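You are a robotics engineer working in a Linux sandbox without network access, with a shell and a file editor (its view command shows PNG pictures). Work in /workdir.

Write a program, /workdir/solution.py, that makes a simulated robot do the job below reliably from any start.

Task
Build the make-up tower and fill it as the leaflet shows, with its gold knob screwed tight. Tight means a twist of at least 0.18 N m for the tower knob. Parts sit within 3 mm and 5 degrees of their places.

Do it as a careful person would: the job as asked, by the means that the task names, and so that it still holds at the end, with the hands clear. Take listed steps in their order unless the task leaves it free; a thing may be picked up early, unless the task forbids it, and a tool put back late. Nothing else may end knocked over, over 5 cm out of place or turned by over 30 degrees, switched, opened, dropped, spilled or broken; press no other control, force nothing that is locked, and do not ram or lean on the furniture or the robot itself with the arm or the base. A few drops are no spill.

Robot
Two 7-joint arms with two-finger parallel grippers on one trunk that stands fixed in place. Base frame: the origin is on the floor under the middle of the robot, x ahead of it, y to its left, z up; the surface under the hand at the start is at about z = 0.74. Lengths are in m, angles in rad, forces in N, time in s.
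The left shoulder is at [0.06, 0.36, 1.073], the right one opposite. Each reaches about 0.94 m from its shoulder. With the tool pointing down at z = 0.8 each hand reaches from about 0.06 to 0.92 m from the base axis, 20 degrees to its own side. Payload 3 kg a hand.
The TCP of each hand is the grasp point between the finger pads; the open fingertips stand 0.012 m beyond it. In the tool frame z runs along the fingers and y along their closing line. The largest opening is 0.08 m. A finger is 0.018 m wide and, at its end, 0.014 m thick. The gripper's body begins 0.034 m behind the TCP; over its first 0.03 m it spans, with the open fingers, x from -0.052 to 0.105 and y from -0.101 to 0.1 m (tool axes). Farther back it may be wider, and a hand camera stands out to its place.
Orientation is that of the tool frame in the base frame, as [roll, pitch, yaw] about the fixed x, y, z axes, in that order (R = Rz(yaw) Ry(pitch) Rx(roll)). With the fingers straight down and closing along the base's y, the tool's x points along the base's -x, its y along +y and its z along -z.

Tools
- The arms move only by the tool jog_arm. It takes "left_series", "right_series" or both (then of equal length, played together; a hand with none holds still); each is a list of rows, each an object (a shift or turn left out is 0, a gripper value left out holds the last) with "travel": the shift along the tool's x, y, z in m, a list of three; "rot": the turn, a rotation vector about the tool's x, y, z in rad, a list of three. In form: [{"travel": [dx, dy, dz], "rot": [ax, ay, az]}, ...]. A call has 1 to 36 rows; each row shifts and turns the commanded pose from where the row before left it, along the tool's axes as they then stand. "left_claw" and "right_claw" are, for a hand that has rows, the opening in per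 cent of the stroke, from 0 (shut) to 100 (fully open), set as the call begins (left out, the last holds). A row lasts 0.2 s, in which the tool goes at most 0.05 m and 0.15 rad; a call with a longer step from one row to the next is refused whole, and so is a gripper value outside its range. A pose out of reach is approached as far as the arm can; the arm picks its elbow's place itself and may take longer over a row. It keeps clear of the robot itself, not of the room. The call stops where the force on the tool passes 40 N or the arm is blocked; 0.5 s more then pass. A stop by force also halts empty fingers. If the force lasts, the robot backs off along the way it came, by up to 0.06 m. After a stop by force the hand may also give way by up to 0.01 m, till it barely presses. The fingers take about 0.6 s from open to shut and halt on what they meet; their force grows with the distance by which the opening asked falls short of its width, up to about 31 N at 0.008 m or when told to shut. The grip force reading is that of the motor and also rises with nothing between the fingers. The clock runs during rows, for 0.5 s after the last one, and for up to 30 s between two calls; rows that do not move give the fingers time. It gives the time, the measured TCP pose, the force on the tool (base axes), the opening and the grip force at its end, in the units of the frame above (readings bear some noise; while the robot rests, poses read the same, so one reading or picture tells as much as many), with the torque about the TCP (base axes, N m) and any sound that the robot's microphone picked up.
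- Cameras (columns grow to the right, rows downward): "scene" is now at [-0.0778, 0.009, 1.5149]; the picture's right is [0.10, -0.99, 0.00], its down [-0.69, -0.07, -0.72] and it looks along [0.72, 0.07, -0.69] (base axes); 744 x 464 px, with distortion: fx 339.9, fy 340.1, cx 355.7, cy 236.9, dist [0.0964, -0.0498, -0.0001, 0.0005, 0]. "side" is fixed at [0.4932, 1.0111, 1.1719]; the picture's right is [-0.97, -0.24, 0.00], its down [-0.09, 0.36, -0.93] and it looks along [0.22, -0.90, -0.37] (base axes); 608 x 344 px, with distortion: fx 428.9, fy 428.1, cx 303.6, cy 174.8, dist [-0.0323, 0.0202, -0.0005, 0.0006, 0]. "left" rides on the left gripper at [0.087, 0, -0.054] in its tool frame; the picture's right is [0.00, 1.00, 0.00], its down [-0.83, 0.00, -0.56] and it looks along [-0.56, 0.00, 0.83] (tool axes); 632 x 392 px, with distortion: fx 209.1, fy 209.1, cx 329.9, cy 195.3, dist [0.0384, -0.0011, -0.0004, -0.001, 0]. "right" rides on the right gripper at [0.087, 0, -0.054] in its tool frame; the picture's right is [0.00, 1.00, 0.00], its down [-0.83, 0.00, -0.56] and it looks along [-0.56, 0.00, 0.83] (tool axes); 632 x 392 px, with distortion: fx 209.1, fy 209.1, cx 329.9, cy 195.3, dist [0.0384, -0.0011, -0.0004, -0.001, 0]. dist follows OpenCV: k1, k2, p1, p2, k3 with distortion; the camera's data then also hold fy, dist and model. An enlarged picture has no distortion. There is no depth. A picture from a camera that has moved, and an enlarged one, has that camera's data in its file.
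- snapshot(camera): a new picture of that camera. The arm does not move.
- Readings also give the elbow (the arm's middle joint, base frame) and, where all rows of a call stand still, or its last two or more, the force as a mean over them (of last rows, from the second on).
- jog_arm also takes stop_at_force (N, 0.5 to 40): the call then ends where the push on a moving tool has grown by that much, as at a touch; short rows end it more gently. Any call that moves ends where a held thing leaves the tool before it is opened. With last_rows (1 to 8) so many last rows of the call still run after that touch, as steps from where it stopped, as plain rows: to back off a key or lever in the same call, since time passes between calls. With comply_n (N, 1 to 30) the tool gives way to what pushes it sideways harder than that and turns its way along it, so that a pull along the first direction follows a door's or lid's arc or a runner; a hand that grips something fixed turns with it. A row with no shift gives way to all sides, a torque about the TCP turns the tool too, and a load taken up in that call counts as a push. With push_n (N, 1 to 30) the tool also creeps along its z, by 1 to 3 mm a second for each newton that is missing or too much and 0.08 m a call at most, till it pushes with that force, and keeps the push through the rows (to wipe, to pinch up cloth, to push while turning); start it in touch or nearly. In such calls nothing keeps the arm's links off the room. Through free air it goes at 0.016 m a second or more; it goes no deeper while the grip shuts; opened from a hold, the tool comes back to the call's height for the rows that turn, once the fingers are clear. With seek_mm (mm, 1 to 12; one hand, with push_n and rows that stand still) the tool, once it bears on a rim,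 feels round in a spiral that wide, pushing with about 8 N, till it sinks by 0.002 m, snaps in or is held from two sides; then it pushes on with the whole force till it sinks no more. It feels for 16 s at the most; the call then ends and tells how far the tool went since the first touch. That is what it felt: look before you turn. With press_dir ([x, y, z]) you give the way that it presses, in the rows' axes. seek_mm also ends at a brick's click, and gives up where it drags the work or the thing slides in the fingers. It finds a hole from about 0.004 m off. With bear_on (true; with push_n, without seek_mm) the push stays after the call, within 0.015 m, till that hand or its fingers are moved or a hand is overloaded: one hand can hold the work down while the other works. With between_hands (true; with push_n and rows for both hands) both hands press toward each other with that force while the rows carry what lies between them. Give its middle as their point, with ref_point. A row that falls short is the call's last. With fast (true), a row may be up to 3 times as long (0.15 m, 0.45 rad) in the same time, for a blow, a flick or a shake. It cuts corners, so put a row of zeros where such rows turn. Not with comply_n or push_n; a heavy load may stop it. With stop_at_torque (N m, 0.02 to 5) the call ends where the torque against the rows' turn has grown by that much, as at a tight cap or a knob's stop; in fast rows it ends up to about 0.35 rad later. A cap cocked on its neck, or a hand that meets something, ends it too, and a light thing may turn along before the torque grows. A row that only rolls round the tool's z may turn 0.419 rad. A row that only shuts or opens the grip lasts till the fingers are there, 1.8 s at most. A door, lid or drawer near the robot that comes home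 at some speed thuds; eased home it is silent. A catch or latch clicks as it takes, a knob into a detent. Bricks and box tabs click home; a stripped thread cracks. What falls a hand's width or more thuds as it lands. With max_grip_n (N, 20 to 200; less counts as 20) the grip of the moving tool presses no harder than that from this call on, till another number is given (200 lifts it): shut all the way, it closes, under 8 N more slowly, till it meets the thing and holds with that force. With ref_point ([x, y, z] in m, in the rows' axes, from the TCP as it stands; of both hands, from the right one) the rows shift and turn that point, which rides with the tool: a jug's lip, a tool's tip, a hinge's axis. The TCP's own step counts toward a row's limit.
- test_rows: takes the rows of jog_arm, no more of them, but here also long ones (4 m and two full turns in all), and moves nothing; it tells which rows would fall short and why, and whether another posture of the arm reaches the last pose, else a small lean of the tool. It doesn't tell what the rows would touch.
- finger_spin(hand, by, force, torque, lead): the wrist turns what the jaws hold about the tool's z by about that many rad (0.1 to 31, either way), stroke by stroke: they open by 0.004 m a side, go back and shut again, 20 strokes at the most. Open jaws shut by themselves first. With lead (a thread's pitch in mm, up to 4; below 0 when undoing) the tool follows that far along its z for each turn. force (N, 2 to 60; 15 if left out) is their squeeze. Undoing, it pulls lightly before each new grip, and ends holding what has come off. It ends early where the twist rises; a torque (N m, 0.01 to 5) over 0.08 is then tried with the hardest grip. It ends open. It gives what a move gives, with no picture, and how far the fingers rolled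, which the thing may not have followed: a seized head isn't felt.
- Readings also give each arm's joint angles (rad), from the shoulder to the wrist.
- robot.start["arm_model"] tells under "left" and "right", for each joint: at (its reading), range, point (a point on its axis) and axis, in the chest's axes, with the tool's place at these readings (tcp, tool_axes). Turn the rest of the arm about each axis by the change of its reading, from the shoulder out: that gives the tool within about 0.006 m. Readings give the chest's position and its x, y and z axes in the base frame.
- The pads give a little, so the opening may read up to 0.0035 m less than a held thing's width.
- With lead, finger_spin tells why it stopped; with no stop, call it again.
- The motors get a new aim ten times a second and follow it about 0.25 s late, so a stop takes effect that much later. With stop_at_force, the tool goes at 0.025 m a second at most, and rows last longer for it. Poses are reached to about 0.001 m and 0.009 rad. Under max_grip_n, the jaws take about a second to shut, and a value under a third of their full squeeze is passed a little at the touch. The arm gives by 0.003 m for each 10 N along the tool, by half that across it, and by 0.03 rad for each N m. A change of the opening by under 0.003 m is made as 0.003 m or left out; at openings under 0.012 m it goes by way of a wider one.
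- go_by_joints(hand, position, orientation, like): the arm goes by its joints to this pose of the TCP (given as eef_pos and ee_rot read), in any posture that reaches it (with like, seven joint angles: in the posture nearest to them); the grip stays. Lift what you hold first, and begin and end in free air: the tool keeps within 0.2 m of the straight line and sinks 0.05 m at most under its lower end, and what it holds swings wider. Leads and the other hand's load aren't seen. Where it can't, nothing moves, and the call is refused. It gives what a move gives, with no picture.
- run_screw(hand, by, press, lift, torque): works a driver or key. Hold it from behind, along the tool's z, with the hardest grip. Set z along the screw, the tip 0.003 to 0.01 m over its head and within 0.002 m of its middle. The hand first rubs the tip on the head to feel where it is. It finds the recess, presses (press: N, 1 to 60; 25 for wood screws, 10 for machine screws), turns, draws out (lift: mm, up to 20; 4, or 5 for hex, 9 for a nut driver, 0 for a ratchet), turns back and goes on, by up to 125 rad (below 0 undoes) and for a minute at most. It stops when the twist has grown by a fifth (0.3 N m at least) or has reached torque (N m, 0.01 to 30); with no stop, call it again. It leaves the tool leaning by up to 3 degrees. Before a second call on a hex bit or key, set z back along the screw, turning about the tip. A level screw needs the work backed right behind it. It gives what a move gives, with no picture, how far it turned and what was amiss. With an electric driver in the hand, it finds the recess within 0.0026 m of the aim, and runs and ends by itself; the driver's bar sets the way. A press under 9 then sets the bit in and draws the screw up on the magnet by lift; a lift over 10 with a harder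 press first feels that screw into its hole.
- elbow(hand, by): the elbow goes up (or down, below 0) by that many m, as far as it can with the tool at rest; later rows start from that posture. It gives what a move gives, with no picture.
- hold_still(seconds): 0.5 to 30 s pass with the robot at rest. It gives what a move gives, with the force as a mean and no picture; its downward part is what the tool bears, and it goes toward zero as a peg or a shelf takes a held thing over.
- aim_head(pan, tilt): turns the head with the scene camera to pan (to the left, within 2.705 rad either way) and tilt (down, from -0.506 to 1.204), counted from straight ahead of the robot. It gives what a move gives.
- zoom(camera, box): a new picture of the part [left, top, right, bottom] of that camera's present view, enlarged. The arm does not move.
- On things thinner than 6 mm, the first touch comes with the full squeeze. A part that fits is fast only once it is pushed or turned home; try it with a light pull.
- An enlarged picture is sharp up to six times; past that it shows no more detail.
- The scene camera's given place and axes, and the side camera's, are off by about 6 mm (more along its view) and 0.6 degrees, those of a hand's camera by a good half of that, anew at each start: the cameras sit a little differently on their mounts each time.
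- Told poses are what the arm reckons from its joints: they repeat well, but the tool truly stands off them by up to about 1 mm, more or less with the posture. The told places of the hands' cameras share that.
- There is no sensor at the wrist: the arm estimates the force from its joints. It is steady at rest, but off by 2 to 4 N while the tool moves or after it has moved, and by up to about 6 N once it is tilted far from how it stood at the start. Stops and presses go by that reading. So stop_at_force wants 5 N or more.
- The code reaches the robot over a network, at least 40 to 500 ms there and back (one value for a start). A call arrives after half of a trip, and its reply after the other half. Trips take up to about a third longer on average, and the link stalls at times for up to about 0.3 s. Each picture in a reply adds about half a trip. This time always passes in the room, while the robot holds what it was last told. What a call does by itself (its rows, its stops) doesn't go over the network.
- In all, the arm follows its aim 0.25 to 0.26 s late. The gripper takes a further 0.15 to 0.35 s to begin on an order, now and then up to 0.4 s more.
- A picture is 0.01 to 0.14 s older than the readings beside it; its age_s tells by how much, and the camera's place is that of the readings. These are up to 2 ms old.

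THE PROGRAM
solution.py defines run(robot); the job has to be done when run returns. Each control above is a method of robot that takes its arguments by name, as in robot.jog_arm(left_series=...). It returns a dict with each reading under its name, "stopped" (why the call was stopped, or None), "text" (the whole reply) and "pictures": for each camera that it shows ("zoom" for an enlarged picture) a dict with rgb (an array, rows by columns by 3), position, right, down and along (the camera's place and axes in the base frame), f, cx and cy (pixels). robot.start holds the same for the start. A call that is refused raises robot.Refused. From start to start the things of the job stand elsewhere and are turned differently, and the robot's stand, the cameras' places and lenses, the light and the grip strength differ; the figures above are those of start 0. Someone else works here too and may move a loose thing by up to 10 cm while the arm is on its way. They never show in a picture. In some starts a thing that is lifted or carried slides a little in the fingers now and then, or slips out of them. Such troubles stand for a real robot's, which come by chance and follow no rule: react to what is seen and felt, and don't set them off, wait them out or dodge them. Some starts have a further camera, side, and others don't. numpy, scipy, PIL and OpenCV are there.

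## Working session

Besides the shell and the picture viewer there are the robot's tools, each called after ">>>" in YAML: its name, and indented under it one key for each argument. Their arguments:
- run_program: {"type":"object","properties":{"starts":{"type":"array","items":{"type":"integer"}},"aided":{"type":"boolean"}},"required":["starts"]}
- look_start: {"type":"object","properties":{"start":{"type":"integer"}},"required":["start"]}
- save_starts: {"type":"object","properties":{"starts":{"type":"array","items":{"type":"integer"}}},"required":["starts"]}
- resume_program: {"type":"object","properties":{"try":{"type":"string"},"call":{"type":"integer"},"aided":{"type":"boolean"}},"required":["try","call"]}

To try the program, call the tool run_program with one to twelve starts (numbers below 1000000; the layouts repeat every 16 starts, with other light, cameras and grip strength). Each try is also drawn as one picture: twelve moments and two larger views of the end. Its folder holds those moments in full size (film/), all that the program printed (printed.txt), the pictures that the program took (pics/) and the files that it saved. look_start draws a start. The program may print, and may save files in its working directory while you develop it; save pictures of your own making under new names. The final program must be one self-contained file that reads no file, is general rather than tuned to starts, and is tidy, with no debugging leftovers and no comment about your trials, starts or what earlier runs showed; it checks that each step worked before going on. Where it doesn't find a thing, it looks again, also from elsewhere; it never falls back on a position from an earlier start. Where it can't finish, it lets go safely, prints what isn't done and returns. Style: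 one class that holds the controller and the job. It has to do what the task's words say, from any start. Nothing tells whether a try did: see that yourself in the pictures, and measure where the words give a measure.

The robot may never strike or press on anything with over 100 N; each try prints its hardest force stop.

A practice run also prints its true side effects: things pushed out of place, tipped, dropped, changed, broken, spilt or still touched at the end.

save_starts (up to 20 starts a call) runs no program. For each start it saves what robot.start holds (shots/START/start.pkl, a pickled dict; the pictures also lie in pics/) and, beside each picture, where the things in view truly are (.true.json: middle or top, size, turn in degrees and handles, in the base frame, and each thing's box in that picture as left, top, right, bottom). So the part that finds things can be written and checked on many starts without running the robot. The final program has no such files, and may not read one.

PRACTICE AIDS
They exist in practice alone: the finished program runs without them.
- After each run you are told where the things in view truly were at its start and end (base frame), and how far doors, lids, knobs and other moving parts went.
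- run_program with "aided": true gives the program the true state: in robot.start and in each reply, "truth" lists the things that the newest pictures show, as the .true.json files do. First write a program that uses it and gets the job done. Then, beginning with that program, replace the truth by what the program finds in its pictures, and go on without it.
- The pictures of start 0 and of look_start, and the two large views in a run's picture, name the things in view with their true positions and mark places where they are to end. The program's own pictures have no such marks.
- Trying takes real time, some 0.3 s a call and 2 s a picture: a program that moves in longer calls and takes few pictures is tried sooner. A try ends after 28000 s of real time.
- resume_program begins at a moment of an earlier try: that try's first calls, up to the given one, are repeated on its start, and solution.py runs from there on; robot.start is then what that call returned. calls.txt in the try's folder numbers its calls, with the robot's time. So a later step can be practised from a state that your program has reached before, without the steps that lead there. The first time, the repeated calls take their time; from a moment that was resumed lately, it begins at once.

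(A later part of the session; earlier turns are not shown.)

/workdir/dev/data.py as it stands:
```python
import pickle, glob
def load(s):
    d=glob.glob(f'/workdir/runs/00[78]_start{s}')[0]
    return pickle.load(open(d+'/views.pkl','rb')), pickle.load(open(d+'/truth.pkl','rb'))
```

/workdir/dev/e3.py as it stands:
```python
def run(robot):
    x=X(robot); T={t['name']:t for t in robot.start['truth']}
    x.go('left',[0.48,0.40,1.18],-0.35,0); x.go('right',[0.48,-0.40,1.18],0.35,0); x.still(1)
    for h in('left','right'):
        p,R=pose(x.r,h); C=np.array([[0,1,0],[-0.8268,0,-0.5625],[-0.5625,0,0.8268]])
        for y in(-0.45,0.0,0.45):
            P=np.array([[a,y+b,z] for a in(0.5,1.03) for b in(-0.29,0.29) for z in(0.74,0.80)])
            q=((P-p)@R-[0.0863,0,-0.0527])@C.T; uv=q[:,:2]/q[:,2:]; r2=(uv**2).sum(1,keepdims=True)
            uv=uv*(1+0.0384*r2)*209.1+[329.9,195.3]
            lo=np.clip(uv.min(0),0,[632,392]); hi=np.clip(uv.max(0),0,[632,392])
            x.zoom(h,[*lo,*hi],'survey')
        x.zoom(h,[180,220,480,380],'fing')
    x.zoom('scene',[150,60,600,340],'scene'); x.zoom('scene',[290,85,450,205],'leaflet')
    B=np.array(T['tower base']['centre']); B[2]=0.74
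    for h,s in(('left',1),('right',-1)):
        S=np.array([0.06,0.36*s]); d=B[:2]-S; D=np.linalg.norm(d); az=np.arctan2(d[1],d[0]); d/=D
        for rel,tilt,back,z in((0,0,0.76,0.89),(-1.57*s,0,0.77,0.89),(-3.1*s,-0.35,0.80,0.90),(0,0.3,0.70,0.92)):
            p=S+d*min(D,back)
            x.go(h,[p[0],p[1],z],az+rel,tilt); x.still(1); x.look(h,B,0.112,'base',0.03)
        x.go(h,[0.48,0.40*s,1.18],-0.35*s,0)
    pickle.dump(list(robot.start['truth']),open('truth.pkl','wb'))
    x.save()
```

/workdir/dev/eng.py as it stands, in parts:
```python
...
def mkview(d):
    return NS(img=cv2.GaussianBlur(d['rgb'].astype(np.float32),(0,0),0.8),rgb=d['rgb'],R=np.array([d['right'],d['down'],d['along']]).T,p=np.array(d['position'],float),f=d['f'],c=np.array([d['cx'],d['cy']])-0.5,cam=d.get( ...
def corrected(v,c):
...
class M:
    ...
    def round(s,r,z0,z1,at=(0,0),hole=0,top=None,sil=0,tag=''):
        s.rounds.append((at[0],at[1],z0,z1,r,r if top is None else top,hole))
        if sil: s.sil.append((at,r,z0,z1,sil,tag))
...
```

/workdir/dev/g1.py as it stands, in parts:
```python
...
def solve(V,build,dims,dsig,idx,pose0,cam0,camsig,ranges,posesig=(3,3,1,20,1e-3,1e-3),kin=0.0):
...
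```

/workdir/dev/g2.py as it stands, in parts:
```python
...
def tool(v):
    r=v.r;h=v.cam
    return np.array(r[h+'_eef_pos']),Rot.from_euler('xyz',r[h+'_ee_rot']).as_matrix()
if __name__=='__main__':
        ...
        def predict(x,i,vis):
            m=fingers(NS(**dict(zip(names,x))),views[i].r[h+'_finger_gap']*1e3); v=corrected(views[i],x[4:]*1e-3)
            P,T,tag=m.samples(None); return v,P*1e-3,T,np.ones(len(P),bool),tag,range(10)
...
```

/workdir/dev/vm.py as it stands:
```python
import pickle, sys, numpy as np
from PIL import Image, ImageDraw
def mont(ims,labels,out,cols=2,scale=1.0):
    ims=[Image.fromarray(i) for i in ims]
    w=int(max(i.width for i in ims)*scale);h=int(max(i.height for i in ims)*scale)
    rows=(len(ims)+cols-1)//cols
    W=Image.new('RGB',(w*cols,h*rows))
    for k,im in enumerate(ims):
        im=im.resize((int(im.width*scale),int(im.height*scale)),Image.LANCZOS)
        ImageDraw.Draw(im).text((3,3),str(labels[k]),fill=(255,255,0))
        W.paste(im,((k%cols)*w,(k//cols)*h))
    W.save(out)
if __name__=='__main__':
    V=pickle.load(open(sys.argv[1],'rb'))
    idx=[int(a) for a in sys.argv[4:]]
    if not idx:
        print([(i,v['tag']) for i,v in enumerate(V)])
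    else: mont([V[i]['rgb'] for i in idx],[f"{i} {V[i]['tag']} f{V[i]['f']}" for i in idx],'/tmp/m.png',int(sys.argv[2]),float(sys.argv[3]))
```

View /tmp/m.png

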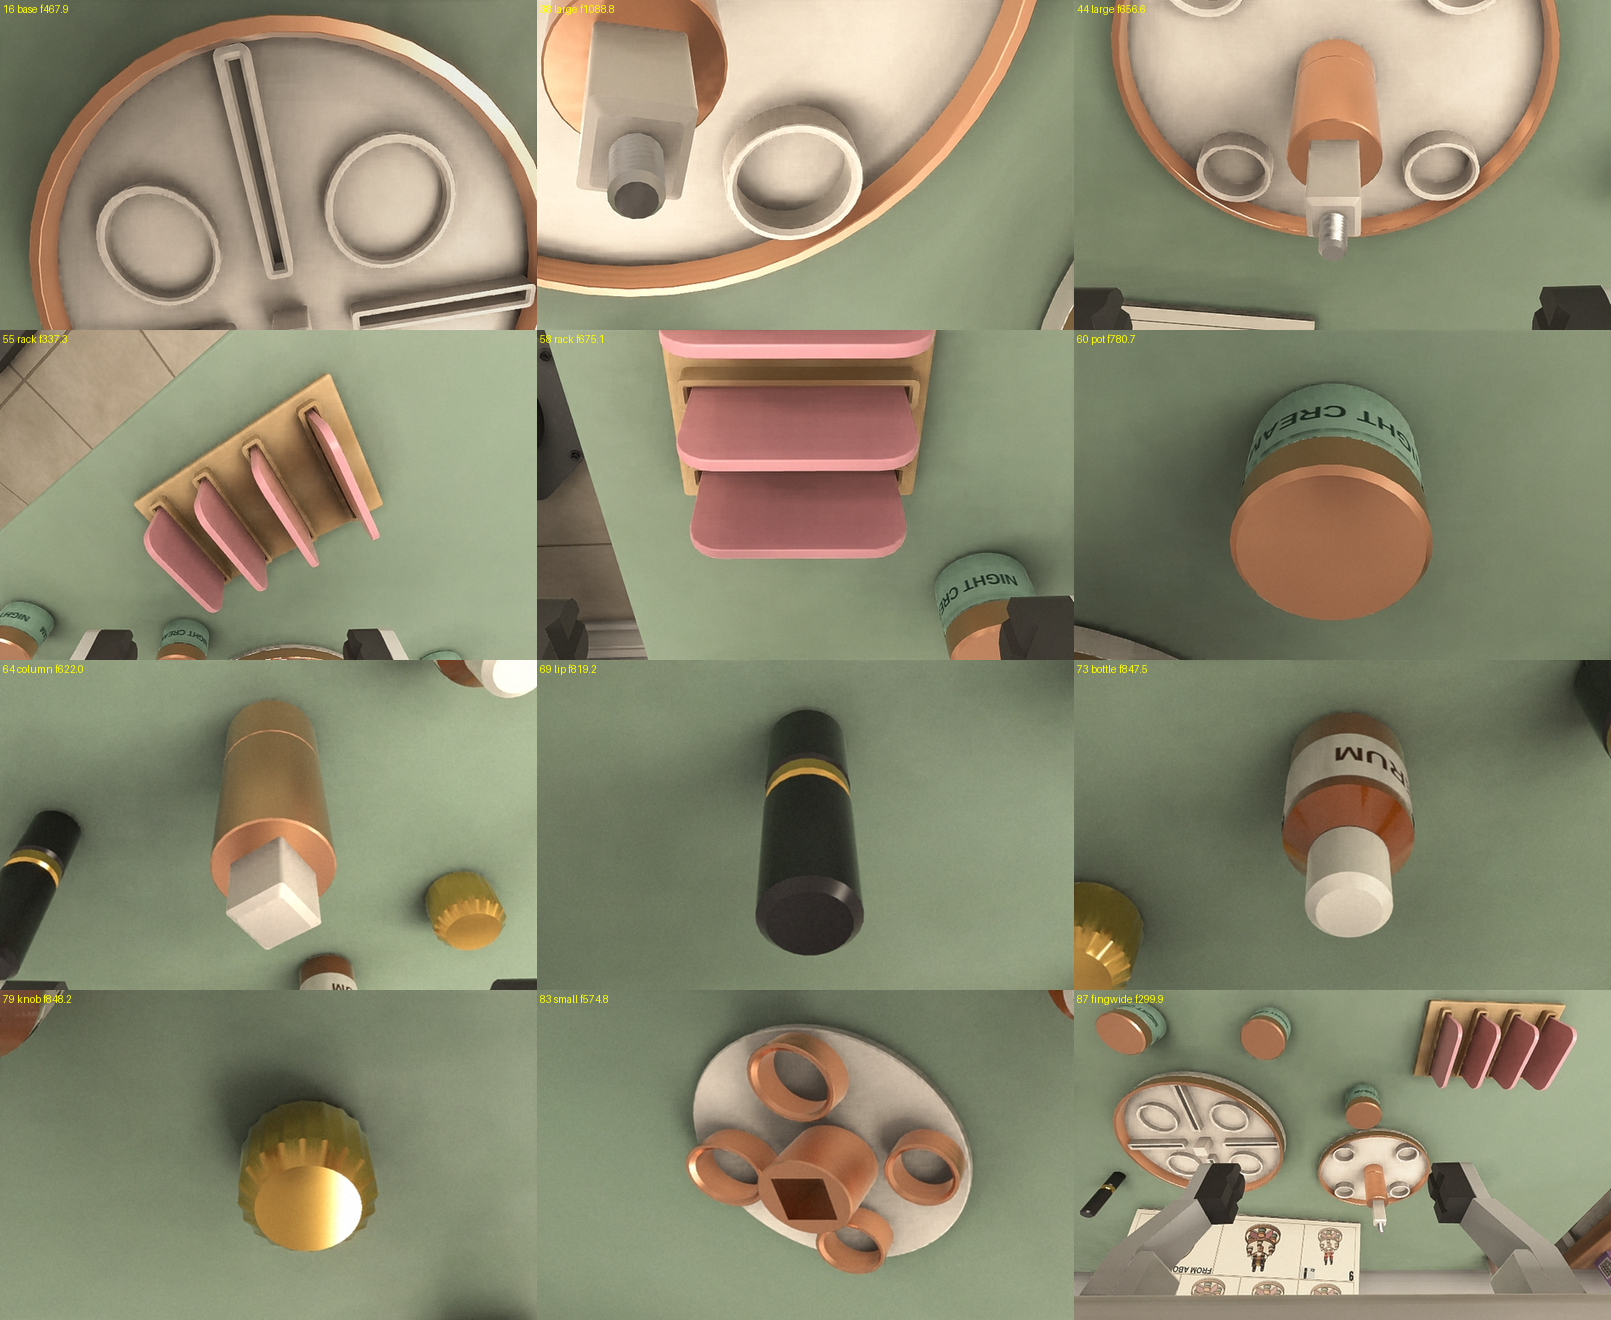

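```bash
mkdir -p /workdir/src; cd /workdir; cat > src/a_shapes.py <<'E'
"""Builds the make-up tower of the leaflet and fills it.

Every part has a model made of drums and slabs. The hand cameras find the parts by matching the
models' colours and then fit their edges; the same models tell where a hand has room. Lengths are
in mm throughout and are turned into metres only at the robot's controls.
"""
from types import SimpleNamespace as Record

import cv2
import numpy as np
from scipy.spatial.transform import Rotation

QUARTER = np.pi / 2
TURN = 2 * np.pi
UP = np.array([0.0, 0.0, 1.0])
TABLE_Z = 740.0


# ------------------------------------------------------------------ poses (4 x 4 matrices)

def pose_of(position=(0, 0, 0), rotation=None):
    pose = np.eye(4)
    pose[:3, 3] = position
    if rotation is not None:
        pose[:3, :3] = rotation
    return pose


def rotation_of(vector):
    return cv2.Rodrigues(np.asarray(vector, float))[0]


def vector_of(rotation):
    return Rotation.from_matrix(rotation).as_rotvec()


def about_z(angle):
    return rotation_of([0, 0, angle])


def shifted(pose, by):
    return pose_of(pose[:3, 3] + by, pose[:3, :3])


def inverse(pose):
    return pose_of(-pose[:3, 3] @ pose[:3, :3], pose[:3, :3].T)


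def apply(pose, points):
    return points @ pose[:3, :3].T + pose[:3, 3]


def heading(pose):
    """The turn of a pose about the vertical, read from its y axis."""
    return np.arctan2(-pose[0, 1], pose[1, 1])


def lean(pose):
    """How far a part's own z axis is from the vertical."""
    return np.arccos(np.clip(pose[2, 2], -1, 1))


def wrap(angle, period=TURN):
    return (angle + period / 2) % period - period / 2


def polar(radius, angle):
    return np.stack([radius * np.cos(angle), radius * np.sin(angle)], -1)


def cell_centres(low, high, step):
    count = max(1, int(round((high - low) / step)))
    return low + (high - low) * (np.arange(count) + 0.5) / count


def lattice(*axes):
    return np.stack(np.meshgrid(*axes, indexing='ij'), -1).reshape(-1, len(axes))


# ------------------------------------------------------------------ models of the parts

# Each paint's range in brightness, redness and yellowness, as logarithms relative to the table.
PAINTS = {
    'table': ((-0.55, 0.30), (-0.06, 0.06), (-0.08, 0.08)),
    'white': ((-0.30, 1.00), (0.14, 0.36), (-0.28, 0.00)),
    'copper': ((-0.45, 0.50), (0.32, 0.80), (0.05, 0.50)),
    'mint': ((-0.55, 0.10), (-0.20, 0.05), (-0.20, 0.00)),
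    'brown': ((-1.10, -0.10), (0.45, 1.20), (0.20, 0.90)),
    'black': ((-2.50, -0.90), (-0.05, 0.40), (-0.35, 0.15)),
    'gold': ((-0.80, 0.30), (0.20, 0.60), (0.55, 1.50)),
    'pink': ((-0.60, 0.50), (0.42, 0.90), (-0.32, -0.05)),
    'wood': ((-0.70, 0.30), (0.30, 0.50), (0.10, 0.50)),
}
PAINT_INDEX = {name: i for i, name in enumerate(PAINTS)}


def drum(radius, z0, z1, paint, at=(0, 0), hole=0.0, taper=None, outline=False):
    """An upright cylinder, tube or cone; with outline its two contour lines count as edges."""
    return Record(round=True, radius=radius, top_radius=radius if taper is None else taper, z0=z0, z1=z1,
                  at=np.array(at, float), hole=hole, paint=paint, outline=outline)


def slab(xs, ys, zs, paint, turn=0.0):
    low, high = np.array([xs, ys, zs], float).T
    return Record(round=False, low=low, high=high, axes=about_z(turn), paint=paint, outline=False)


def circle(radius, z, at=(0, 0), sign=0):
    """Edge samples as rows of point, tangent and sign (1: brighter inside, -1: darker inside)."""
    count = int(np.clip(radius * 1.5, 28, 72))
    angles = cell_centres(0, TURN, TURN / count)
    one = np.ones((count, 1))
    return np.hstack([polar(radius, angles) + at, z * one, polar(1, angles + QUARTER), 0 * one, sign * one])


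def line(start, end, turn=0.0, sign=0, count=5):
    start, end = about_z(turn) @ start, about_z(turn) @ end
    points = start + (end - start) * np.linspace(0.15, 0.85, count)[:, None]
    tangent = (end - start) / np.linalg.norm(end - start)
    return np.hstack([points, np.tile([*tangent, sign], (count, 1))])


def rectangle(x0, x1, half, z, turn=0.0, sign=0, counts=(5, 5)):
    corners = [(x0, -half, z), (x1, -half, z), (x1, half, z), (x0, half, z)]
    return np.vstack([line(corners[i], corners[(i + 1) % 4], turn, sign, counts[i % 2]) for i in range(4)])


def peg_edges(z0, z1):
    uprights = [line((8, 8, z0), (8, 8, z1), k * QUARTER) for k in range(4)]
    return [rectangle(-8, 8, 8, z0), rectangle(-8, 8, 8, z1), *uprights]


def surface(solid, step):
    """Samples of a solid's outside as rows of point, normal and area."""
    faces = []
    if solid.round:
        around = cell_centres(0, TURN, min(step / solid.radius, TURN / 12))
        angle, z = lattice(around, cell_centres(solid.z0, solid.z1, step)).T
        slope = (solid.top_radius - solid.radius) / (solid.z1 - solid.z0)
        radius, slant = solid.radius + slope * (z - solid.z0), np.hypot(1, slope)
        area = TURN * radius * slant * (solid.z1 - solid.z0) / len(z)
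        faces.append(np.c_[polar(radius, angle) + solid.at, z, polar(1 / slant, angle), 0 * z - slope / slant, area])
        for outer, level, facing in ((solid.top_radius, solid.z1, 1), (solid.radius, solid.z0, -1)):
            radii = cell_centres(solid.hole, outer, step)
            for radius in radii:
                angle = cell_centres(0, TURN, min(step / radius, TURN / 6))
                area = TURN * radius * (outer - solid.hole) / len(radii) / len(angle)
                faces.append(np.c_[polar(radius, angle) + solid.at, np.tile([level, 0, 0, facing, area], (len(angle), 1))])
        return np.vstack(faces)
    size = solid.high - solid.low
    for axis in range(3):
        for level, facing in ((solid.low[axis], -1), (solid.high[axis], 1)):
            points = lattice(*[[level] if k == axis else cell_centres(solid.low[k], solid.high[k], step) for k in range(3)])
            rest = [*(facing * solid.axes[:, axis]), size.prod() / size[axis] / len(points)]
            faces.append(np.c_[points @ solid.axes.T, np.tile(rest, (len(points), 1))])
    return np.vstack(faces)


def corners(solid):
    """Points whose convex hull is the solid."""
    if not solid.round:
        return lattice(*zip(solid.low, solid.high)) @ solid.axes.T
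    angles = cell_centres(0, TURN, TURN / 24)
    return np.vstack([np.c_[polar(radius, angles) + solid.at, np.full(24, z)]
                      for radius, z in ((solid.radius, solid.z0), (solid.top_radius, solid.z1))])


def blocked(solids, points, eye, skin=0.15):
    """Which of the points the solids hide from the eye; all are in the solids' own frame."""
    rays = eye - points
    rays[np.abs(rays) < 1e-9] = 1e-9
    hidden = np.zeros(len(points), bool)
    for solid in solids:
        if solid.round:
            ends = (np.array([[solid.z0 + skin], [solid.z1 - skin]]) - points[:, 2]) / rays[:, 2]
            first, last = np.maximum(ends.min(0), 0), np.minimum(ends.max(0), 1)
            slope = (solid.top_radius - solid.radius) / (solid.z1 - solid.z0)
            wall, widening = solid.radius - skin + slope * (points[:, 2] - solid.z0), slope * rays[:, 2]
            offset = points[:, :2] - solid.at
            a, b, c = (rays[:, :2] ** 2).sum(1), (offset * rays[:, :2]).sum(1), (offset ** 2).sum(1)
            nearest = np.clip((wall * widening - b) / (a - widening ** 2 + 1e-12), first, last)
            along = np.array([first, last, nearest])
            squared = (a * along + 2 * b) * along + c
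            hit = (last > first) & (squared < (wall + widening * along) ** 2).any(0)
            hidden |= hit & (squared.max(0) > (solid.hole + skin) ** 2) if solid.hole else hit
        else:
            bounds = np.array([[solid.low + skin], [solid.high - skin]])
            ends = (bounds - points @ solid.axes) / (rays @ solid.axes + 1e-12)
            hidden |= np.maximum(ends.min(0).max(1), 0) < np.minimum(ends.max(0).min(1), 1)
    return hidden


def model(solids, edges, period=0.0, step=5.0):
    """A part's model. period is the turn after which it looks the same again (0: any turn)."""
    skin = [np.c_[rows, np.full(len(rows), PAINT_INDEX[solid.paint])]
            for solid in solids for rows in [surface(solid, step)]]
    hull = np.vstack([corners(solid) for solid in solids])
    return Record(solids=solids, edges=np.vstack(edges), skin=np.vstack(skin), hull=hull, period=period,
                  radius=np.linalg.norm(hull[:, :2], axis=1).max(), height=hull[:, 2].max())


AXES = [k * QUARTER for k in range(4)]
RINGS = [polar(66.0, angle + QUARTER / 2) for angle in AXES]
CUPS = [polar(34.6, angle) for angle in AXES]
RACK_PLACES = [-52.5, -17.5, 17.5, 52.5]

MODELS = {
    'base': model(
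        [drum(109.8, 0, 12, 'white'), drum(109.8, 11, 26, 'copper', hole=104), slab((-8, 8), (-8, 8), (12, 32.3), 'white'),
         *[drum(24.7, 12, 18.3, 'white', at, hole=21.6) for at in RINGS],
         *[slab((27.3, 104), (-5.6, 5.6), (12, 21.3), 'white', turn) for turn in AXES]],
        [circle(109.8, 26), circle(104, 12, sign=1), rectangle(-8, 8, 8, 32.3, sign=1),
         *[circle(radius, 18.3, at, sign) for at in RINGS for radius, sign in ((24.7, 1), (21.6, -1))],
         *[rectangle(27.3, 105, 5.6, 21.3, turn, 1, (12, 2)) for turn in AXES],
         *[rectangle(30.25, 101.6, 2.4, 21.3, turn, -1, (12, 1)) for turn in AXES]],
        QUARTER, 18),
    'pot': model(
        [drum(21, 0, 28, 'mint', outline=True), drum(21.5, 28, 38.5, 'copper', outline=True),
         drum(21.5, 38.5, 40, 'copper', taper=20)],
        [circle(21, 1.5), circle(21.5, 28), circle(21.5, 38.5), circle(20, 40)], step=7),
    'divider': model(
        [slab((-35, 35), (-2, 2), (0, 36), 'pink'), slab((-27, 27), (-2, 2), (36, 46), 'pink')],
        [*[line((-27, y, 46), (27, y, 46), count=12) for y in (-2, 2)],
         *[line((x, y, 8), (x, y, 38), count=8) for x in (-35, 35) for y in (-2, 2)],
         *[row + [0, y, 0, 0, 0, 0, 0] for y in (-2, 2) for side in (-1, 1) for a in np.linspace(0.2, 1.37, 5)
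           for row in [np.array([[side * (23 + 12 * np.cos(a)), 0, 34 + 12 * np.sin(a), -side * np.sin(a), 0, np.cos(a), 0]])]]],
        np.pi, 8),
    'rack': model(
        [slab((-42, 42), (-70, 70), (0, 8), 'wood'),
         *[slab((-39, 39), (y - 5.6, y + 5.6), (8, 17), 'wood') for y in RACK_PLACES]],
        [rectangle(-42, 42, 70, 8, counts=(12, 18))], np.pi, 14),
    'column': model(
        [drum(16, 0, 70, 'copper', outline=True), slab((-8, 8), (-8, 8), (70, 86.5), 'white')],
        [circle(16, 0.3), circle(16, 70), *peg_edges(70, 86.5)], QUARTER, 7),
    'large tier': model(
        [drum(88, 0, 5.5, 'white'), drum(88, 4.5, 14, 'copper', hole=83.7), drum(16, 5.5, 61.5, 'copper', outline=True),
         slab((-8, 8), (-8, 8), (61.5, 89), 'white'), drum(4, 89, 102.5, 'white', outline=True),
         *[drum(16.7, 5.5, 14.5, 'white', at, hole=14.5) for at in RINGS]],
        [circle(88, 14), circle(83.7, 5.5, sign=1), circle(16, 5.5), circle(16, 61.5), *peg_edges(61.5, 89),
         *[circle(radius, z, at, sign) for at in RINGS for radius, z, sign in ((16.7, 14.5, 1), (14, 13.8, -1))]],
        QUARTER, 14),
    'bottle': model(
        [drum(13.5, 0, 11, 'brown', outline=True), drum(13.5, 11, 28, 'white', outline=True), drum(13.5, 28, 32, 'brown'),
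         drum(13.5, 32, 38, 'brown', taper=8), drum(8, 38, 52, 'white', outline=True), drum(8, 52, 54, 'white', taper=6)],
        [circle(13.5, 1), circle(13.5, 11), circle(13.5, 28), circle(13.5, 32), circle(8, 38), circle(8, 52), circle(6, 54)]),
    'small tier': model(
        [drum(49, 0, 5, 'white'), drum(15, 5, 30, 'copper', outline=True),
         *[drum(13, 5, 15.6, 'copper', at, hole=10.5) for at in CUPS]],
        [circle(49, 5, sign=1), circle(15, 5), circle(15, 30), rectangle(-8.35, 8.35, 8.35, 30, sign=-1),
         *[circle(radius, z, at) for at in CUPS for radius, z in ((13, 15.6), (13, 5), (10.5, 5), (10.5, 14.9))]],
        QUARTER, 8),
    'knob': model(
        [drum(13.5, 0, 16.5, 'gold', outline=True), drum(13.5, 16.5, 21, 'gold', taper=10.5)],
        [circle(13.5, 0.5), circle(10.5, 21)]),
    'lipstick': model(
        [drum(9.8, 0, 25, 'black', outline=True), drum(10, 25, 28.7, 'gold'), drum(10, 28.7, 66, 'black', outline=True),
         drum(10, 66, 68, 'black', taper=8)],
        [circle(9.8, 0.5), circle(10, 25), circle(10, 28.7), circle(10, 66), circle(8, 68)]),
}


def hand_solids(gap):
    """What of a hand its own camera sees, in the tool frame."""
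    half = gap / 2
    fingers = [slab((-width, width), sorted((side * (half + inner), side * (half + outer))), zs, 'black')
               for side in (-1, 1) for width, inner, outer, zs in ((9.5, -0.3, 15, (-9, 10.5)), (11.5, 1, 28, (-40, -5)))]
    return [*fingers, slab((-34, 34), (-104, 104), (-100, -33), 'white')]
E
cat > src/b_vision.py <<'E'


# ------------------------------------------------------------------ pictures

def make_view(picture, hand, tool, gap):
    """A picture of a hand's camera, with the tool's pose and opening at that moment."""
    axes = np.array([picture['right'], picture['down'], picture['along']]).T
    return Record(hand=hand, tool=tool, gap=gap, paints=None,
                  image=cv2.GaussianBlur(picture['rgb'].astype(np.float32), (0, 0), 0.8),
                  told=pose_of(np.array(picture['position']) * 1000, axes),
                  focal=picture['f'], centre=np.array([picture['cx'], picture['cy']]) - 0.5)


def camera_of(view):
    return view.told @ view.hand.mount_error


def project(view, points):
    """Pixels and depths of points; those behind the camera land far outside the picture."""
    seen = apply(inverse(camera_of(view)), points)
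    depth = np.maximum(seen[..., 2], 1e-3)
    return seen[..., :2] / depth[..., None] * view.focal + view.centre, depth


def inside(view, pixels, border=0):
    rows, columns = view.image.shape[:2]
    return ((pixels >= border) & (pixels <= [columns - 1 - border, rows - 1 - border])).all(-1)


def lookup(view, table, pixels):
    """The entries of a per-pixel table at the pixels, which are kept within the picture."""
    rows, columns = view.image.shape[:2]
    index = np.clip(pixels + 0.5, 0, [columns - 1, rows - 1]).astype(int)
    return table[index[..., 1], index[..., 0]]


def paints_of(view):
    """For each pixel and paint: 1 where the colour is that paint's, down to -1 where it is not."""
    if view.paints is None:
        red, green, blue = np.moveaxis(np.log((view.image + 6) / (view.hand.table_colour + 6)), -1, 0)
        features = (red + green + blue) / 3, red - green, green - blue
        layers = []
        for ranges in PAINTS.values():
            miss = sum((np.clip(value, *span) - value) ** 2 / scale ** 2
                       for value, span, scale in zip(features, ranges, (0.25, 0.07, 0.09)))
            layers.append(2 * np.exp(-miss) - 1)
        view.paints = np.stack(layers, -1).astype(np.float32)
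    return view.paints


def silhouette(view, bodies, grow=0.0):
    """A mask of the pixels that the bodies (solids with a pose) cover, grown by so many mm."""
    mask = np.zeros(view.image.shape[:2], np.uint8)
    for solids, pose in bodies:
        for solid in solids:
            pixels, depth = project(view, apply(pose, corners(solid)))
            if depth.min() > 5:
                hull = cv2.convexHull(np.round(pixels).astype(np.int32))
                cv2.fillConvexPoly(mask, hull, 1)
                cv2.polylines(mask, [hull], True, 1, 1 + int(2 * grow * view.focal / depth.mean()))
    return mask.astype(bool)


def own_hand(view):
    return hand_solids(view.gap), view.tool


def body_of(thing):
    return thing.model.solids, thing.pose


def visible(view, points, bodies):
    """Which points lie in the picture and are hidden neither by the bodies nor by the hand."""
    seen = inside(view, project(view, points)[0], 4)
    eye = camera_of(view)[:3, 3]
    for solids, pose in [own_hand(view), *bodies]:
        back = inverse(pose)
        seen[seen] = ~blocked(solids, apply(back, points[seen]), apply(back, eye))
    return seen


def in_front(view, shape, pose, others):
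    """The bodies of those other things that may hide some of a part from this view."""
    eye = camera_of(view)[:3, 3]

    def cone(model_, pose_):
        ray = apply(pose_, UP * model_.height / 2) - eye
        distance = np.linalg.norm(ray)
        return ray / distance, np.arcsin(min(1, np.hypot(model_.radius, model_.height / 2) / distance))

    ray, spread = cone(shape, pose)
    cones = [cone(other.model, other.pose) for other in others]
    return [body_of(other) for other, (other_ray, other_spread) in zip(others, cones)
            if np.arccos(np.clip(ray @ other_ray, -1, 1)) < spread + other_spread]


# ------------------------------------------------------------------ fitting a model's edges

def edge_samples(view, shape, pose, others):
    """The points, tangents and signs of a part's edges that the view shows."""
    eye = apply(inverse(pose), camera_of(view)[:3, 3])
    rows = [shape.edges]
    for solid in shape.solids:
        if solid.outline:
            toward = eye[:2] - solid.at
            spread = np.arccos(min(1, solid.radius / max(np.hypot(*toward), 1e-6)))
            for side in (-spread, spread):
                x, y = solid.at + polar(solid.radius, np.arctan2(toward[1], toward[0]) + side)
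                rows.append(line((x, y, solid.z0), (x, y, solid.z1), count=3 + int((solid.z1 - solid.z0) / 5)))
    rows = np.vstack(rows)
    points = apply(pose, rows[:, :3])
    seen = visible(view, points, [(shape.solids, pose), *in_front(view, shape, pose, others)])
    return points[seen], rows[seen, 3:6] @ pose[:3, :3].T, rows[seen, 6]


def nearest_edges(view, pixels, normals, signs, reach):
    """For each pixel, the offset along its normal to the likeliest edge, and that edge's contrast."""
    steps = np.arange(-reach - 1.5, reach + 1.51, 0.5)
    across = normals[:, None] * steps[None, :, None]
    profile = 0
    for aside in (-1.5, 0, 1.5):
        at = ((pixels + aside * normals[:, ::-1] * [-1, 1])[:, None] + across).astype(np.float32)
        profile = profile + cv2.remap(view.image, at, None, cv2.INTER_CUBIC, borderMode=cv2.BORDER_REPLICATE) / 3
    change = profile[:, 2:] - profile[:, :-2]
    slope = np.linalg.norm(change, axis=2) * (change.sum(2) * signs[:, None] >= 0)
    before, middle, after, steps = slope[:, :-2], slope[:, 1:-1], slope[:, 2:], steps[2:-2]
    peaks = (middle >= after) & (middle > before) & (middle > 3)
    merit = peaks * np.sqrt(middle) * np.exp(-0.5 * (steps / (0.6 * reach)) ** 2)
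    best = np.arange(len(pixels)), merit.argmax(1)
    bend = np.minimum(before[best] - 2 * middle[best] + after[best], -1e-6)
    return steps[best[1]] + 0.25 * np.clip((before[best] - after[best]) / bend, -1, 1), middle[best] * peaks[best]


def edge_equations(view, points, tangents, signs, reach):
    """Matches edge samples within reach (mm). Gives how each match's offset (pixels) changes with a
    shift of its point, the offsets, their weights and whether each sample lies on an edge."""
    pixels, depth = project(view, points)
    along = project(view, points + 0.1 * tangents)[0] - pixels
    normals = along[:, ::-1] * [1, -1] / (np.linalg.norm(along, axis=1, keepdims=True) + 1e-9)
    scale = view.focal / np.median(depth)
    reach = np.clip(reach * scale, 2, 30)
    offsets, contrast = nearest_edges(view, pixels, normals, signs, reach)
    in_camera = np.c_[normals * view.focal, -((pixels - view.centre) * normals).sum(1)] / depth[:, None]
    weights = 4 * np.minimum(contrast / 15, 1) / (1 + (offsets / (0.3 * reach)) ** 2)
    on_edge = (contrast > 0) & (np.abs(offsets) < max(1.0, 0.35 * scale))
    return in_camera @ camera_of(view)[:3, :3].T, offsets, weights, on_edge


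def twist_rows(gradients, points, pose):
    """How the offsets change with a shift and a turn of the points, in the axes of the pose."""
    return np.hstack([gradients @ pose[:3, :3], np.cross(points - pose[:3, 3], gradients) @ pose[:3, :3]])


def twisted(pose, twist):
    return pose @ pose_of(twist[:3], rotation_of(twist[3:]))


def fit_edges(shape, pose, views, others, freedom, reaches=(3, 2, 1.2, 0.7, 0.5), frame=None):
    """Moves a model onto the edges in the views. freedom is the expected spread of the shift and the
    turn in the axes of frame (the base's, at the part). Gives the pose, the share of the visible
    edge samples that lie on edges, and their number."""
    frame = pose_of(pose[:3, 3]) if frame is None else frame
    relative, twist = inverse(frame) @ pose, np.zeros(6)
    stiffness = 1 / (np.array(freedom, float) + 1e-6) ** 2
    on_edge = []
    for reach in reaches:
        matrix, vector, on_edge = np.diag(stiffness), -stiffness * twist, []
        for view in views:
            points, tangents, signs = edge_samples(view, shape, pose, others)
            if len(points) > 3:
                gradients, offsets, weights, hits = edge_equations(view, points, tangents, signs, reach)
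                rows = twist_rows(gradients, points, twisted(frame, twist))
                matrix, vector = matrix + rows.T @ (rows * weights[:, None]), vector + rows.T @ (weights * offsets)
                on_edge += list(hits)
        twist = twist + np.linalg.solve(matrix, vector)
        pose = twisted(frame, twist) @ relative
    return Record(pose=pose, support=np.mean(on_edge) if on_edge else 0.0, count=len(on_edge))


def finger_edges(view):
    """The fingertips' ends, the seams beside the pads and the pads' rear edges."""
    half = view.gap / 2
    rows = np.vstack([row for side in (-1, 1) for row in (
        line((8.8, side * (half + 1), 9.4), (8.8, side * (half + 8), 9.4), count=6),
        line((8.8, side * (half + 9.5), 9.4), (8.8, side * (half + 9.5), -5.7), count=10),
        line((-8.8, side * (half + 1), -5.7), (-8.8, side * (half + 7), -5.7), count=6))])
    return apply(view.tool, rows[:, :3]), rows[:, 3:6] @ view.tool[:3, :3].T, rows[:, 6]


def fit_mount(hand, finger_views, views, shape, pose, others, reaches):
    """Finds how a hand's camera sits on its mount from its fingers and from one part seen from several
    sides. Sets hand.mount_error; gives the part's pose and the share of samples that lie on edges."""
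    stiffness = 1 / np.array([5, 5, 5, 0.008, 0.008, 0.008, 10, 10, 0.7, 0.001, 0.001, 0.1]) ** 2
    state = np.r_[hand.mount_error[:3, 3], vector_of(hand.mount_error[:3, :3]), np.zeros(6)]
    start, support = pose, []
    for reach in reaches:
        matrix, vector, support = np.diag(stiffness), -stiffness * state, []
        for view in [*finger_views, *views]:
            of_part = any(view is other for other in views)
            points, tangents, signs = edge_samples(view, shape, pose, others) if of_part else finger_edges(view)
            if len(points) > 3:
                gradients, offsets, weights, hits = edge_equations(view, points, tangents, signs, reach)
                rows = np.hstack([-twist_rows(gradients, points, camera_of(view)),
                                  twist_rows(gradients, points, pose) * of_part])
                matrix, vector = matrix + rows.T @ (rows * weights[:, None]), vector + rows.T @ (weights * offsets)
                support.append(hits.mean())
        state = state + np.linalg.solve(matrix, vector)
        hand.mount_error, pose = twisted(np.eye(4), state[:6]), twisted(start, state[6:])
    return Record(pose=pose, support=min(support, default=0.0), supports=support)
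E
cat > dev/lib.py <<'E'
import sys, pickle, time
sys.path.insert(0,'/workdir/dev')
for f in ('a_shapes','b_vision'): exec(compile(open(f'/workdir/src/{f}.py').read(),f,'exec'))
from data import load
from vm import mont
np.set_printoptions(suppress=True,linewidth=170,precision=3)
KIND={'tower base':'base','cream pot':'pot','divider':'divider','tower column':'column','large tier':'large tier','small tier':'small tier','serum bottle':'bottle','black lipstick':'lipstick'}
def newhands(): return {h:Record(name=h,mount_error=np.eye(4),table_colour=None) for h in('left','right')}
def toolpose(r,h): return pose_of(np.array(r[h+'_eef_pos'])*1000,Rotation.from_euler('xyz',r[h+'_ee_rot']).as_matrix())
def mk(d,H):
    h=d['cam']; v=make_view(d,H[h],toolpose(d['r'],h),d['r'][h+'_finger_gap']*1000); v.rgb=d['rgb']; v.tag=d['tag']; return v
def truth_things(T):
    out=[]
    for t in T:
        k=KIND[t['name']]; c=np.array(t['centre'])*1000
        out.append(Record(kind=k,model=MODELS[k],pose=pose_of([c[0],c[1],748 if k=='divider' else 740],about_z(np.radians(t['yaw_deg'] if 'yaw_deg' in t else t['turn_deg'])))))
    return out
def overlay(v,things,fingers=False,r=14):
    im=np.clip(v.image,0,255).astype(np.uint8).copy() if not hasattr(v,'rgb') else v.rgb.copy()
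    S=[edge_samples(v,t.model,t.pose,[o for o in things if o is not t]) for t in things]
    if fingers: S.append(finger_edges(v))
    for P,T,s in S:
        if len(P)<4: continue
        hit=edge_equations(v,P,T,s,0.5)[3]
        for u,h in zip(project(v,P)[0],hit): cv2.circle(im,tuple(np.round(u*16).astype(int)),r,(0,200,255) if h else (255,0,0),-1,cv2.LINE_AA,4)
    return im
E
python3 -c "
import sys; sys.path.insert(0,'dev')
from data import load
print(load(16)[1][0]); print([v['tag'] for v in load(16)[0]])"
```

```text
{'name': 'tower base', 'centre': [0.778, 0.111, 0.757], 'size': [0.22, 0.22, 0.034], 'yaw': -89.0, 'tilt': 0, 'foot_top_z': [0.74, 0.774]}
['survey', 'survey', 'survey', 'fing', 'survey', 'survey', 'survey', 'fing', 'scene', 'leaflet', 'base', 'base', 'base', 'base', 'base', 'base', 'base', 'base']
```

```bash
cd /workdir; sed -i "s/t\['yaw_deg'\] if 'yaw_deg' in t else t\['turn_deg'\]/t['yaw']/" dev/lib.py
cat >> src/b_vision.py <<'E'


def rough_mount(hand, finger_views):
    """Sets hand.mount_error to the shift that lays the fingers' edges best onto the views."""
    samples = [finger_edges(view) for view in finger_views]

    def merit(shift):
        hand.mount_error = pose_of(shift)
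        return sum(edge_equations(view, *rows, 2)[2].sum() for view, rows in zip(finger_views, samples))

    steps = np.arange(-10, 10.1, 2)
    best = max(lattice(steps, steps, steps), key=merit)
    hand.mount_error = pose_of(best)
E
cat > dev/t1.py <<'E'
exec(open('/workdir/dev/lib.py').read())
out={}
for s in range(16,32):
    V,T=load(s); H=newhands(); th=truth_things(T); t0=time.time()
    for h in H:
        F=[mk(d,H) for d in V if d['tag']=='fing' and d['cam']==h]; B=[mk(d,H) for d in V if d['tag']=='base' and d['cam']==h]
        rough_mount(H[h],F); r0=H[h].mount_error[:3,3].copy()
        fit_mount(H[h],F,[],th[0].model,th[0].pose,[],(2,1,0.5))
        r1=H[h].mount_error[:3,3].copy()
        r=fit_mount(H[h],F,B,th[0].model,th[0].pose,th[1:],(3,3,2,2,1.2,0.7,0.5,0.5))
        print(s,h,r0,r1.round(1),H[h].mount_error[:3,3].round(1),(vector_of(H[h].mount_error[:3,:3])*1e3).round(1),'dp',(r.pose-th[0].pose)[:3,3].round(2),np.round(r.supports,2),round(time.time()-t0,1))
    out[s]={h:H[h].mount_error for h in H}
pickle.dump(out,open('/workdir/dev/mounts.pkl','wb'))
E
python3 dev/t1.py
```

```text
16 left [-2.  2. -6.] [-2.   0.9 -6.8] [-1.2  1.8 -6.2] [-0. -1.  0.] dp [ 0.51  0.66 -0.82] [0.95 0.92 0.89 0.88 0.86] 0.8
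16 right [-2.  0.  4.] [-0.7  1.4  2.5] [-0.4 -1.7 -4.5] [ 6.1 -3.6  3.5] dp [ 0.28  1.02 -0.71] [0.59 0.71 0.88 0.88 0.67] 1.7
17 left [  2.   4. -10.] [ 1.3  3.5 -9.5] [ 1.   4.3 -9.5] [-2.   6.4 -4.3] dp [0.59 1.39 0.1 ] [1.   0.84 0.9  0.87 0.84] 0.8
17 right [ 0.  2. 10.] [ 0.2 -0.1 11. ] [ 1.8  1.1 10.4] [-10.2 -13.6  10.8] dp [-1.47 -1.31 -1.07] [0.86 0.17 0.23 0.76 0.14] 1.7
18 left [-2.  0. -4.] [-3.1 -0.  -3.4] [-2.6  0.2 -3.8] [-6.2  7.7  3.1] dp [-0.54  0.42  0.87] [0.86 0.33 0.32 0.3  0.33] 0.8
18 right [-2. -6. -2.] [-0.7 -4.8 -3.6] [-1.5 -6.1 -2.9] [4.1 3.2 1.2] dp [-0.01  0.72 -0.14] [1.   0.83 0.91 0.91 0.78] 1.7
19 left [0. 0. 2.] [0.3 0.1 1.7] [0.2 0.5 2.5] [-0.9 -4.2 -3.1] dp [ 0.08 -0.52 -0.6 ] [0.77 0.87 0.86 0.86 0.77] 0.8
19 right [ 0.  2. -4.] [ 1.   0.5 -4.5] [ 1.5  1.5 -4.7] [ 0.8 -9.8  3.9] dp [0.17 0.8  0.4 ] [1.   0.92 0.91 0.9  0.88] 1.7
20 left [-4.  2.  2.] [-4.6  2.5  1.2] [-4.2  3.  -1.4] [14.4 12.7  3. ] dp [-0.55  0.59 -1.85] [0.7  0.6  0.39 0.55 0.6 ] 0.8
20 right [ 0.  2. -2.] [-0.6  1.  -2.9] [-0.8  1.8 -3.1] [1.7 2.5 4.4] dp [-1.26  0.02 -0.39] [0.91 0.84 0.89 0.89 0.78] 1.7
21 left [ 2. -2. -2.] [-0.3 -1.   0.3] [-0.1 -0.8  0.4] [ 1.6  2.4 -4.4] dp [ 0.22  0.77 -0.47] [1.   0.92 0.9  0.89 0.86] 0.8
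21 right [-2.  2.  2.] [-1.2  1.9  2.4] [-1.9  2.1  2.3] [-0.6 -0.7 -0.9] dp [-0.55  0.44 -0.9 ] [1.   0.89 0.9  0.88 0.78] 1.7
22 left [-6.  0. -6.] [-4.5 -0.2 -6. ] [-4.  -0.5 -6.1] [ -8.6 -17.4   5.1] dp [-0.21 -0.06  2.04] [0.77 0.25 0.27 0.25 0.26] 0.9
22 right [ 0.  0. -8.] [ 0.3 -0.1 -7.3] [ 0.3  0.9 -7.5] [ 7.2 -5.  -2.5] dp [0.22 0.91 0.28] [1.   0.86 0.92 0.88 0.8 ] 1.7
23 left [-4.  2.  0.] [-4.3  1.5 -0.2] [-3.7  1.9 -0. ] [2.5 0.  4.1] dp [ 0.29  1.84 -0.52] [0.89 0.9  0.86 0.88 0.86] 0.8
23 right [2. 2. 8.] [3.  3.  7.8] [0.4 0.9 4.2] [-2.6 -2.3  4.9] dp [ 0.29  0.6  -0.31] [0.8  0.79 0.92 0.9  0.75] 1.7
24 left [2. 4. 8.] [0.6 3.3 7.4] [-0.3  2.6  7.1] [ -5.5   3.4 -10.2] dp [-1.26 -0.62 -1.03] [0.61 0.79 0.88 0.9  0.69] 0.9
24 right [0. 4. 4.] [-2.3  2.9  5. ] [-4.2  3.5  4.7] [-10.   32.9 -17.9] dp [-0.78  0.29  0.34] [0.68 0.26 0.32 0.36 0.28] 1.7
25 left [-2. -2. -2.] [-2.1 -1.5 -1.9] [-2.  -1.4 -0.9] [ 2.1 -1.9  4.9] dp [-0.76 -0.49 -1.74] [0.82 0.87 0.87 0.89 0.77] 0.8
25 right [ 0.  2. -4.] [ 1.   1.8 -2.7] [ 0.9  2.3 -2.8] [-3.8 -0.5  1.4] dp [-0.55 -0.67 -0.22] [1.   0.87 0.92 0.91 0.81] 1.7
26 left [0. 2. 4.] [-1.  -1.9  7.6] [ 0.3 -1.3  7.5] [-47.2  10.    3.3] dp [-0.98 -0.35 -0.12] [0.82 0.25 0.26 0.24 0.23] 0.8
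26 right [-4. -2.  4.] [-2.6 -1.7  4.4] [-3.3 -2.2  5.2] [-5.5  0.7 -5.9] dp [-0.49  1.39 -1.61] [0.77 0.91 0.91 0.88 0.77] 1.7
27 left [ -2.   2. -10.] [ -1.3   1.3 -10.3] [ -1.6   2.1 -10.7] [ 5.6  3.6 -0.7] dp [-0.08  0.88 -0.05] [1.   0.78 0.88 0.88 0.85] 0.9
27 right [0. 4. 4.] [1.2 3.5 4.8] [-1.3  4.5  4. ] [  2.6   8.1 -16.2] dp [-0.46  1.41 -0.96] [0.7  0.34 0.21 0.32 0.34] 1.7
28 left [ 0.  0. -4.] [ 0.6  0.4 -3.6] [ 0.6  0.4 -4.5] [ 7.4 -6.  -5.3] dp [-1.77 -0.03 -0.14] [0.8  0.79 0.9  0.9  0.74] 0.9
28 right [-2.  2. 10.] [-2.   0.2 11.4] [-1.3  0.5 11.3] [-17.6  -2.5   6.1] dp [ 0.3  -1.73 -0.77] [0.8  0.18 0.24 0.34 0.25] 1.7
29 left [  0.   0. -10.] [ 0.2 -0.8 -9.6] [ 0.5 -0.  -9.4] [-4.   5.4  0.9] dp [ 0.82  0.16 -0.07] [1.   0.88 0.89 0.85 0.75] 0.8
29 right [ 2.  2. -8.] [ 1.3  0.7 -7.5] [ 1.5  2.2 -7.3] [ 1.  -5.6 -4. ] dp [ 0.56  0.04 -0.42] [0.84 0.85 0.87 0.88 0.75] 1.6
30 left [-2.  2. -2.] [-3.   0.9 -1.9] [-2.8  1.6 -2.1] [ 2.5  0.6 -7.8] dp [-0.69 -0.39 -0.14] [0.84 0.82 0.88 0.86 0.78] 0.8
30 right [ 0. -4.  4.] [-0.4 -3.5  2.2] [-0.4 -4.5  2.8] [-0.2 -2.5 -0.9] dp [-0.54 -0.77 -0.3 ] [1.   0.9  0.85 0.89 0.87] 1.6
31 left [2. 4. 2.] [2.6 2.9 1.8] [2.6 4.  2.7] [ 3.2 -2.4  0. ] dp [ 0.45 -0.64 -0.59] [0.7  0.87 0.86 0.88 0.72] 0.8
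31 right [-2. -4.  0.] [-0.9 -3.5  1.3] [-0.8 -3.5  1.6] [-0.7 -4.1 -0.8] dp [-0.39  0.11  0.09] [1.   0.76 0.9  0.93 0.66] 1.6
```

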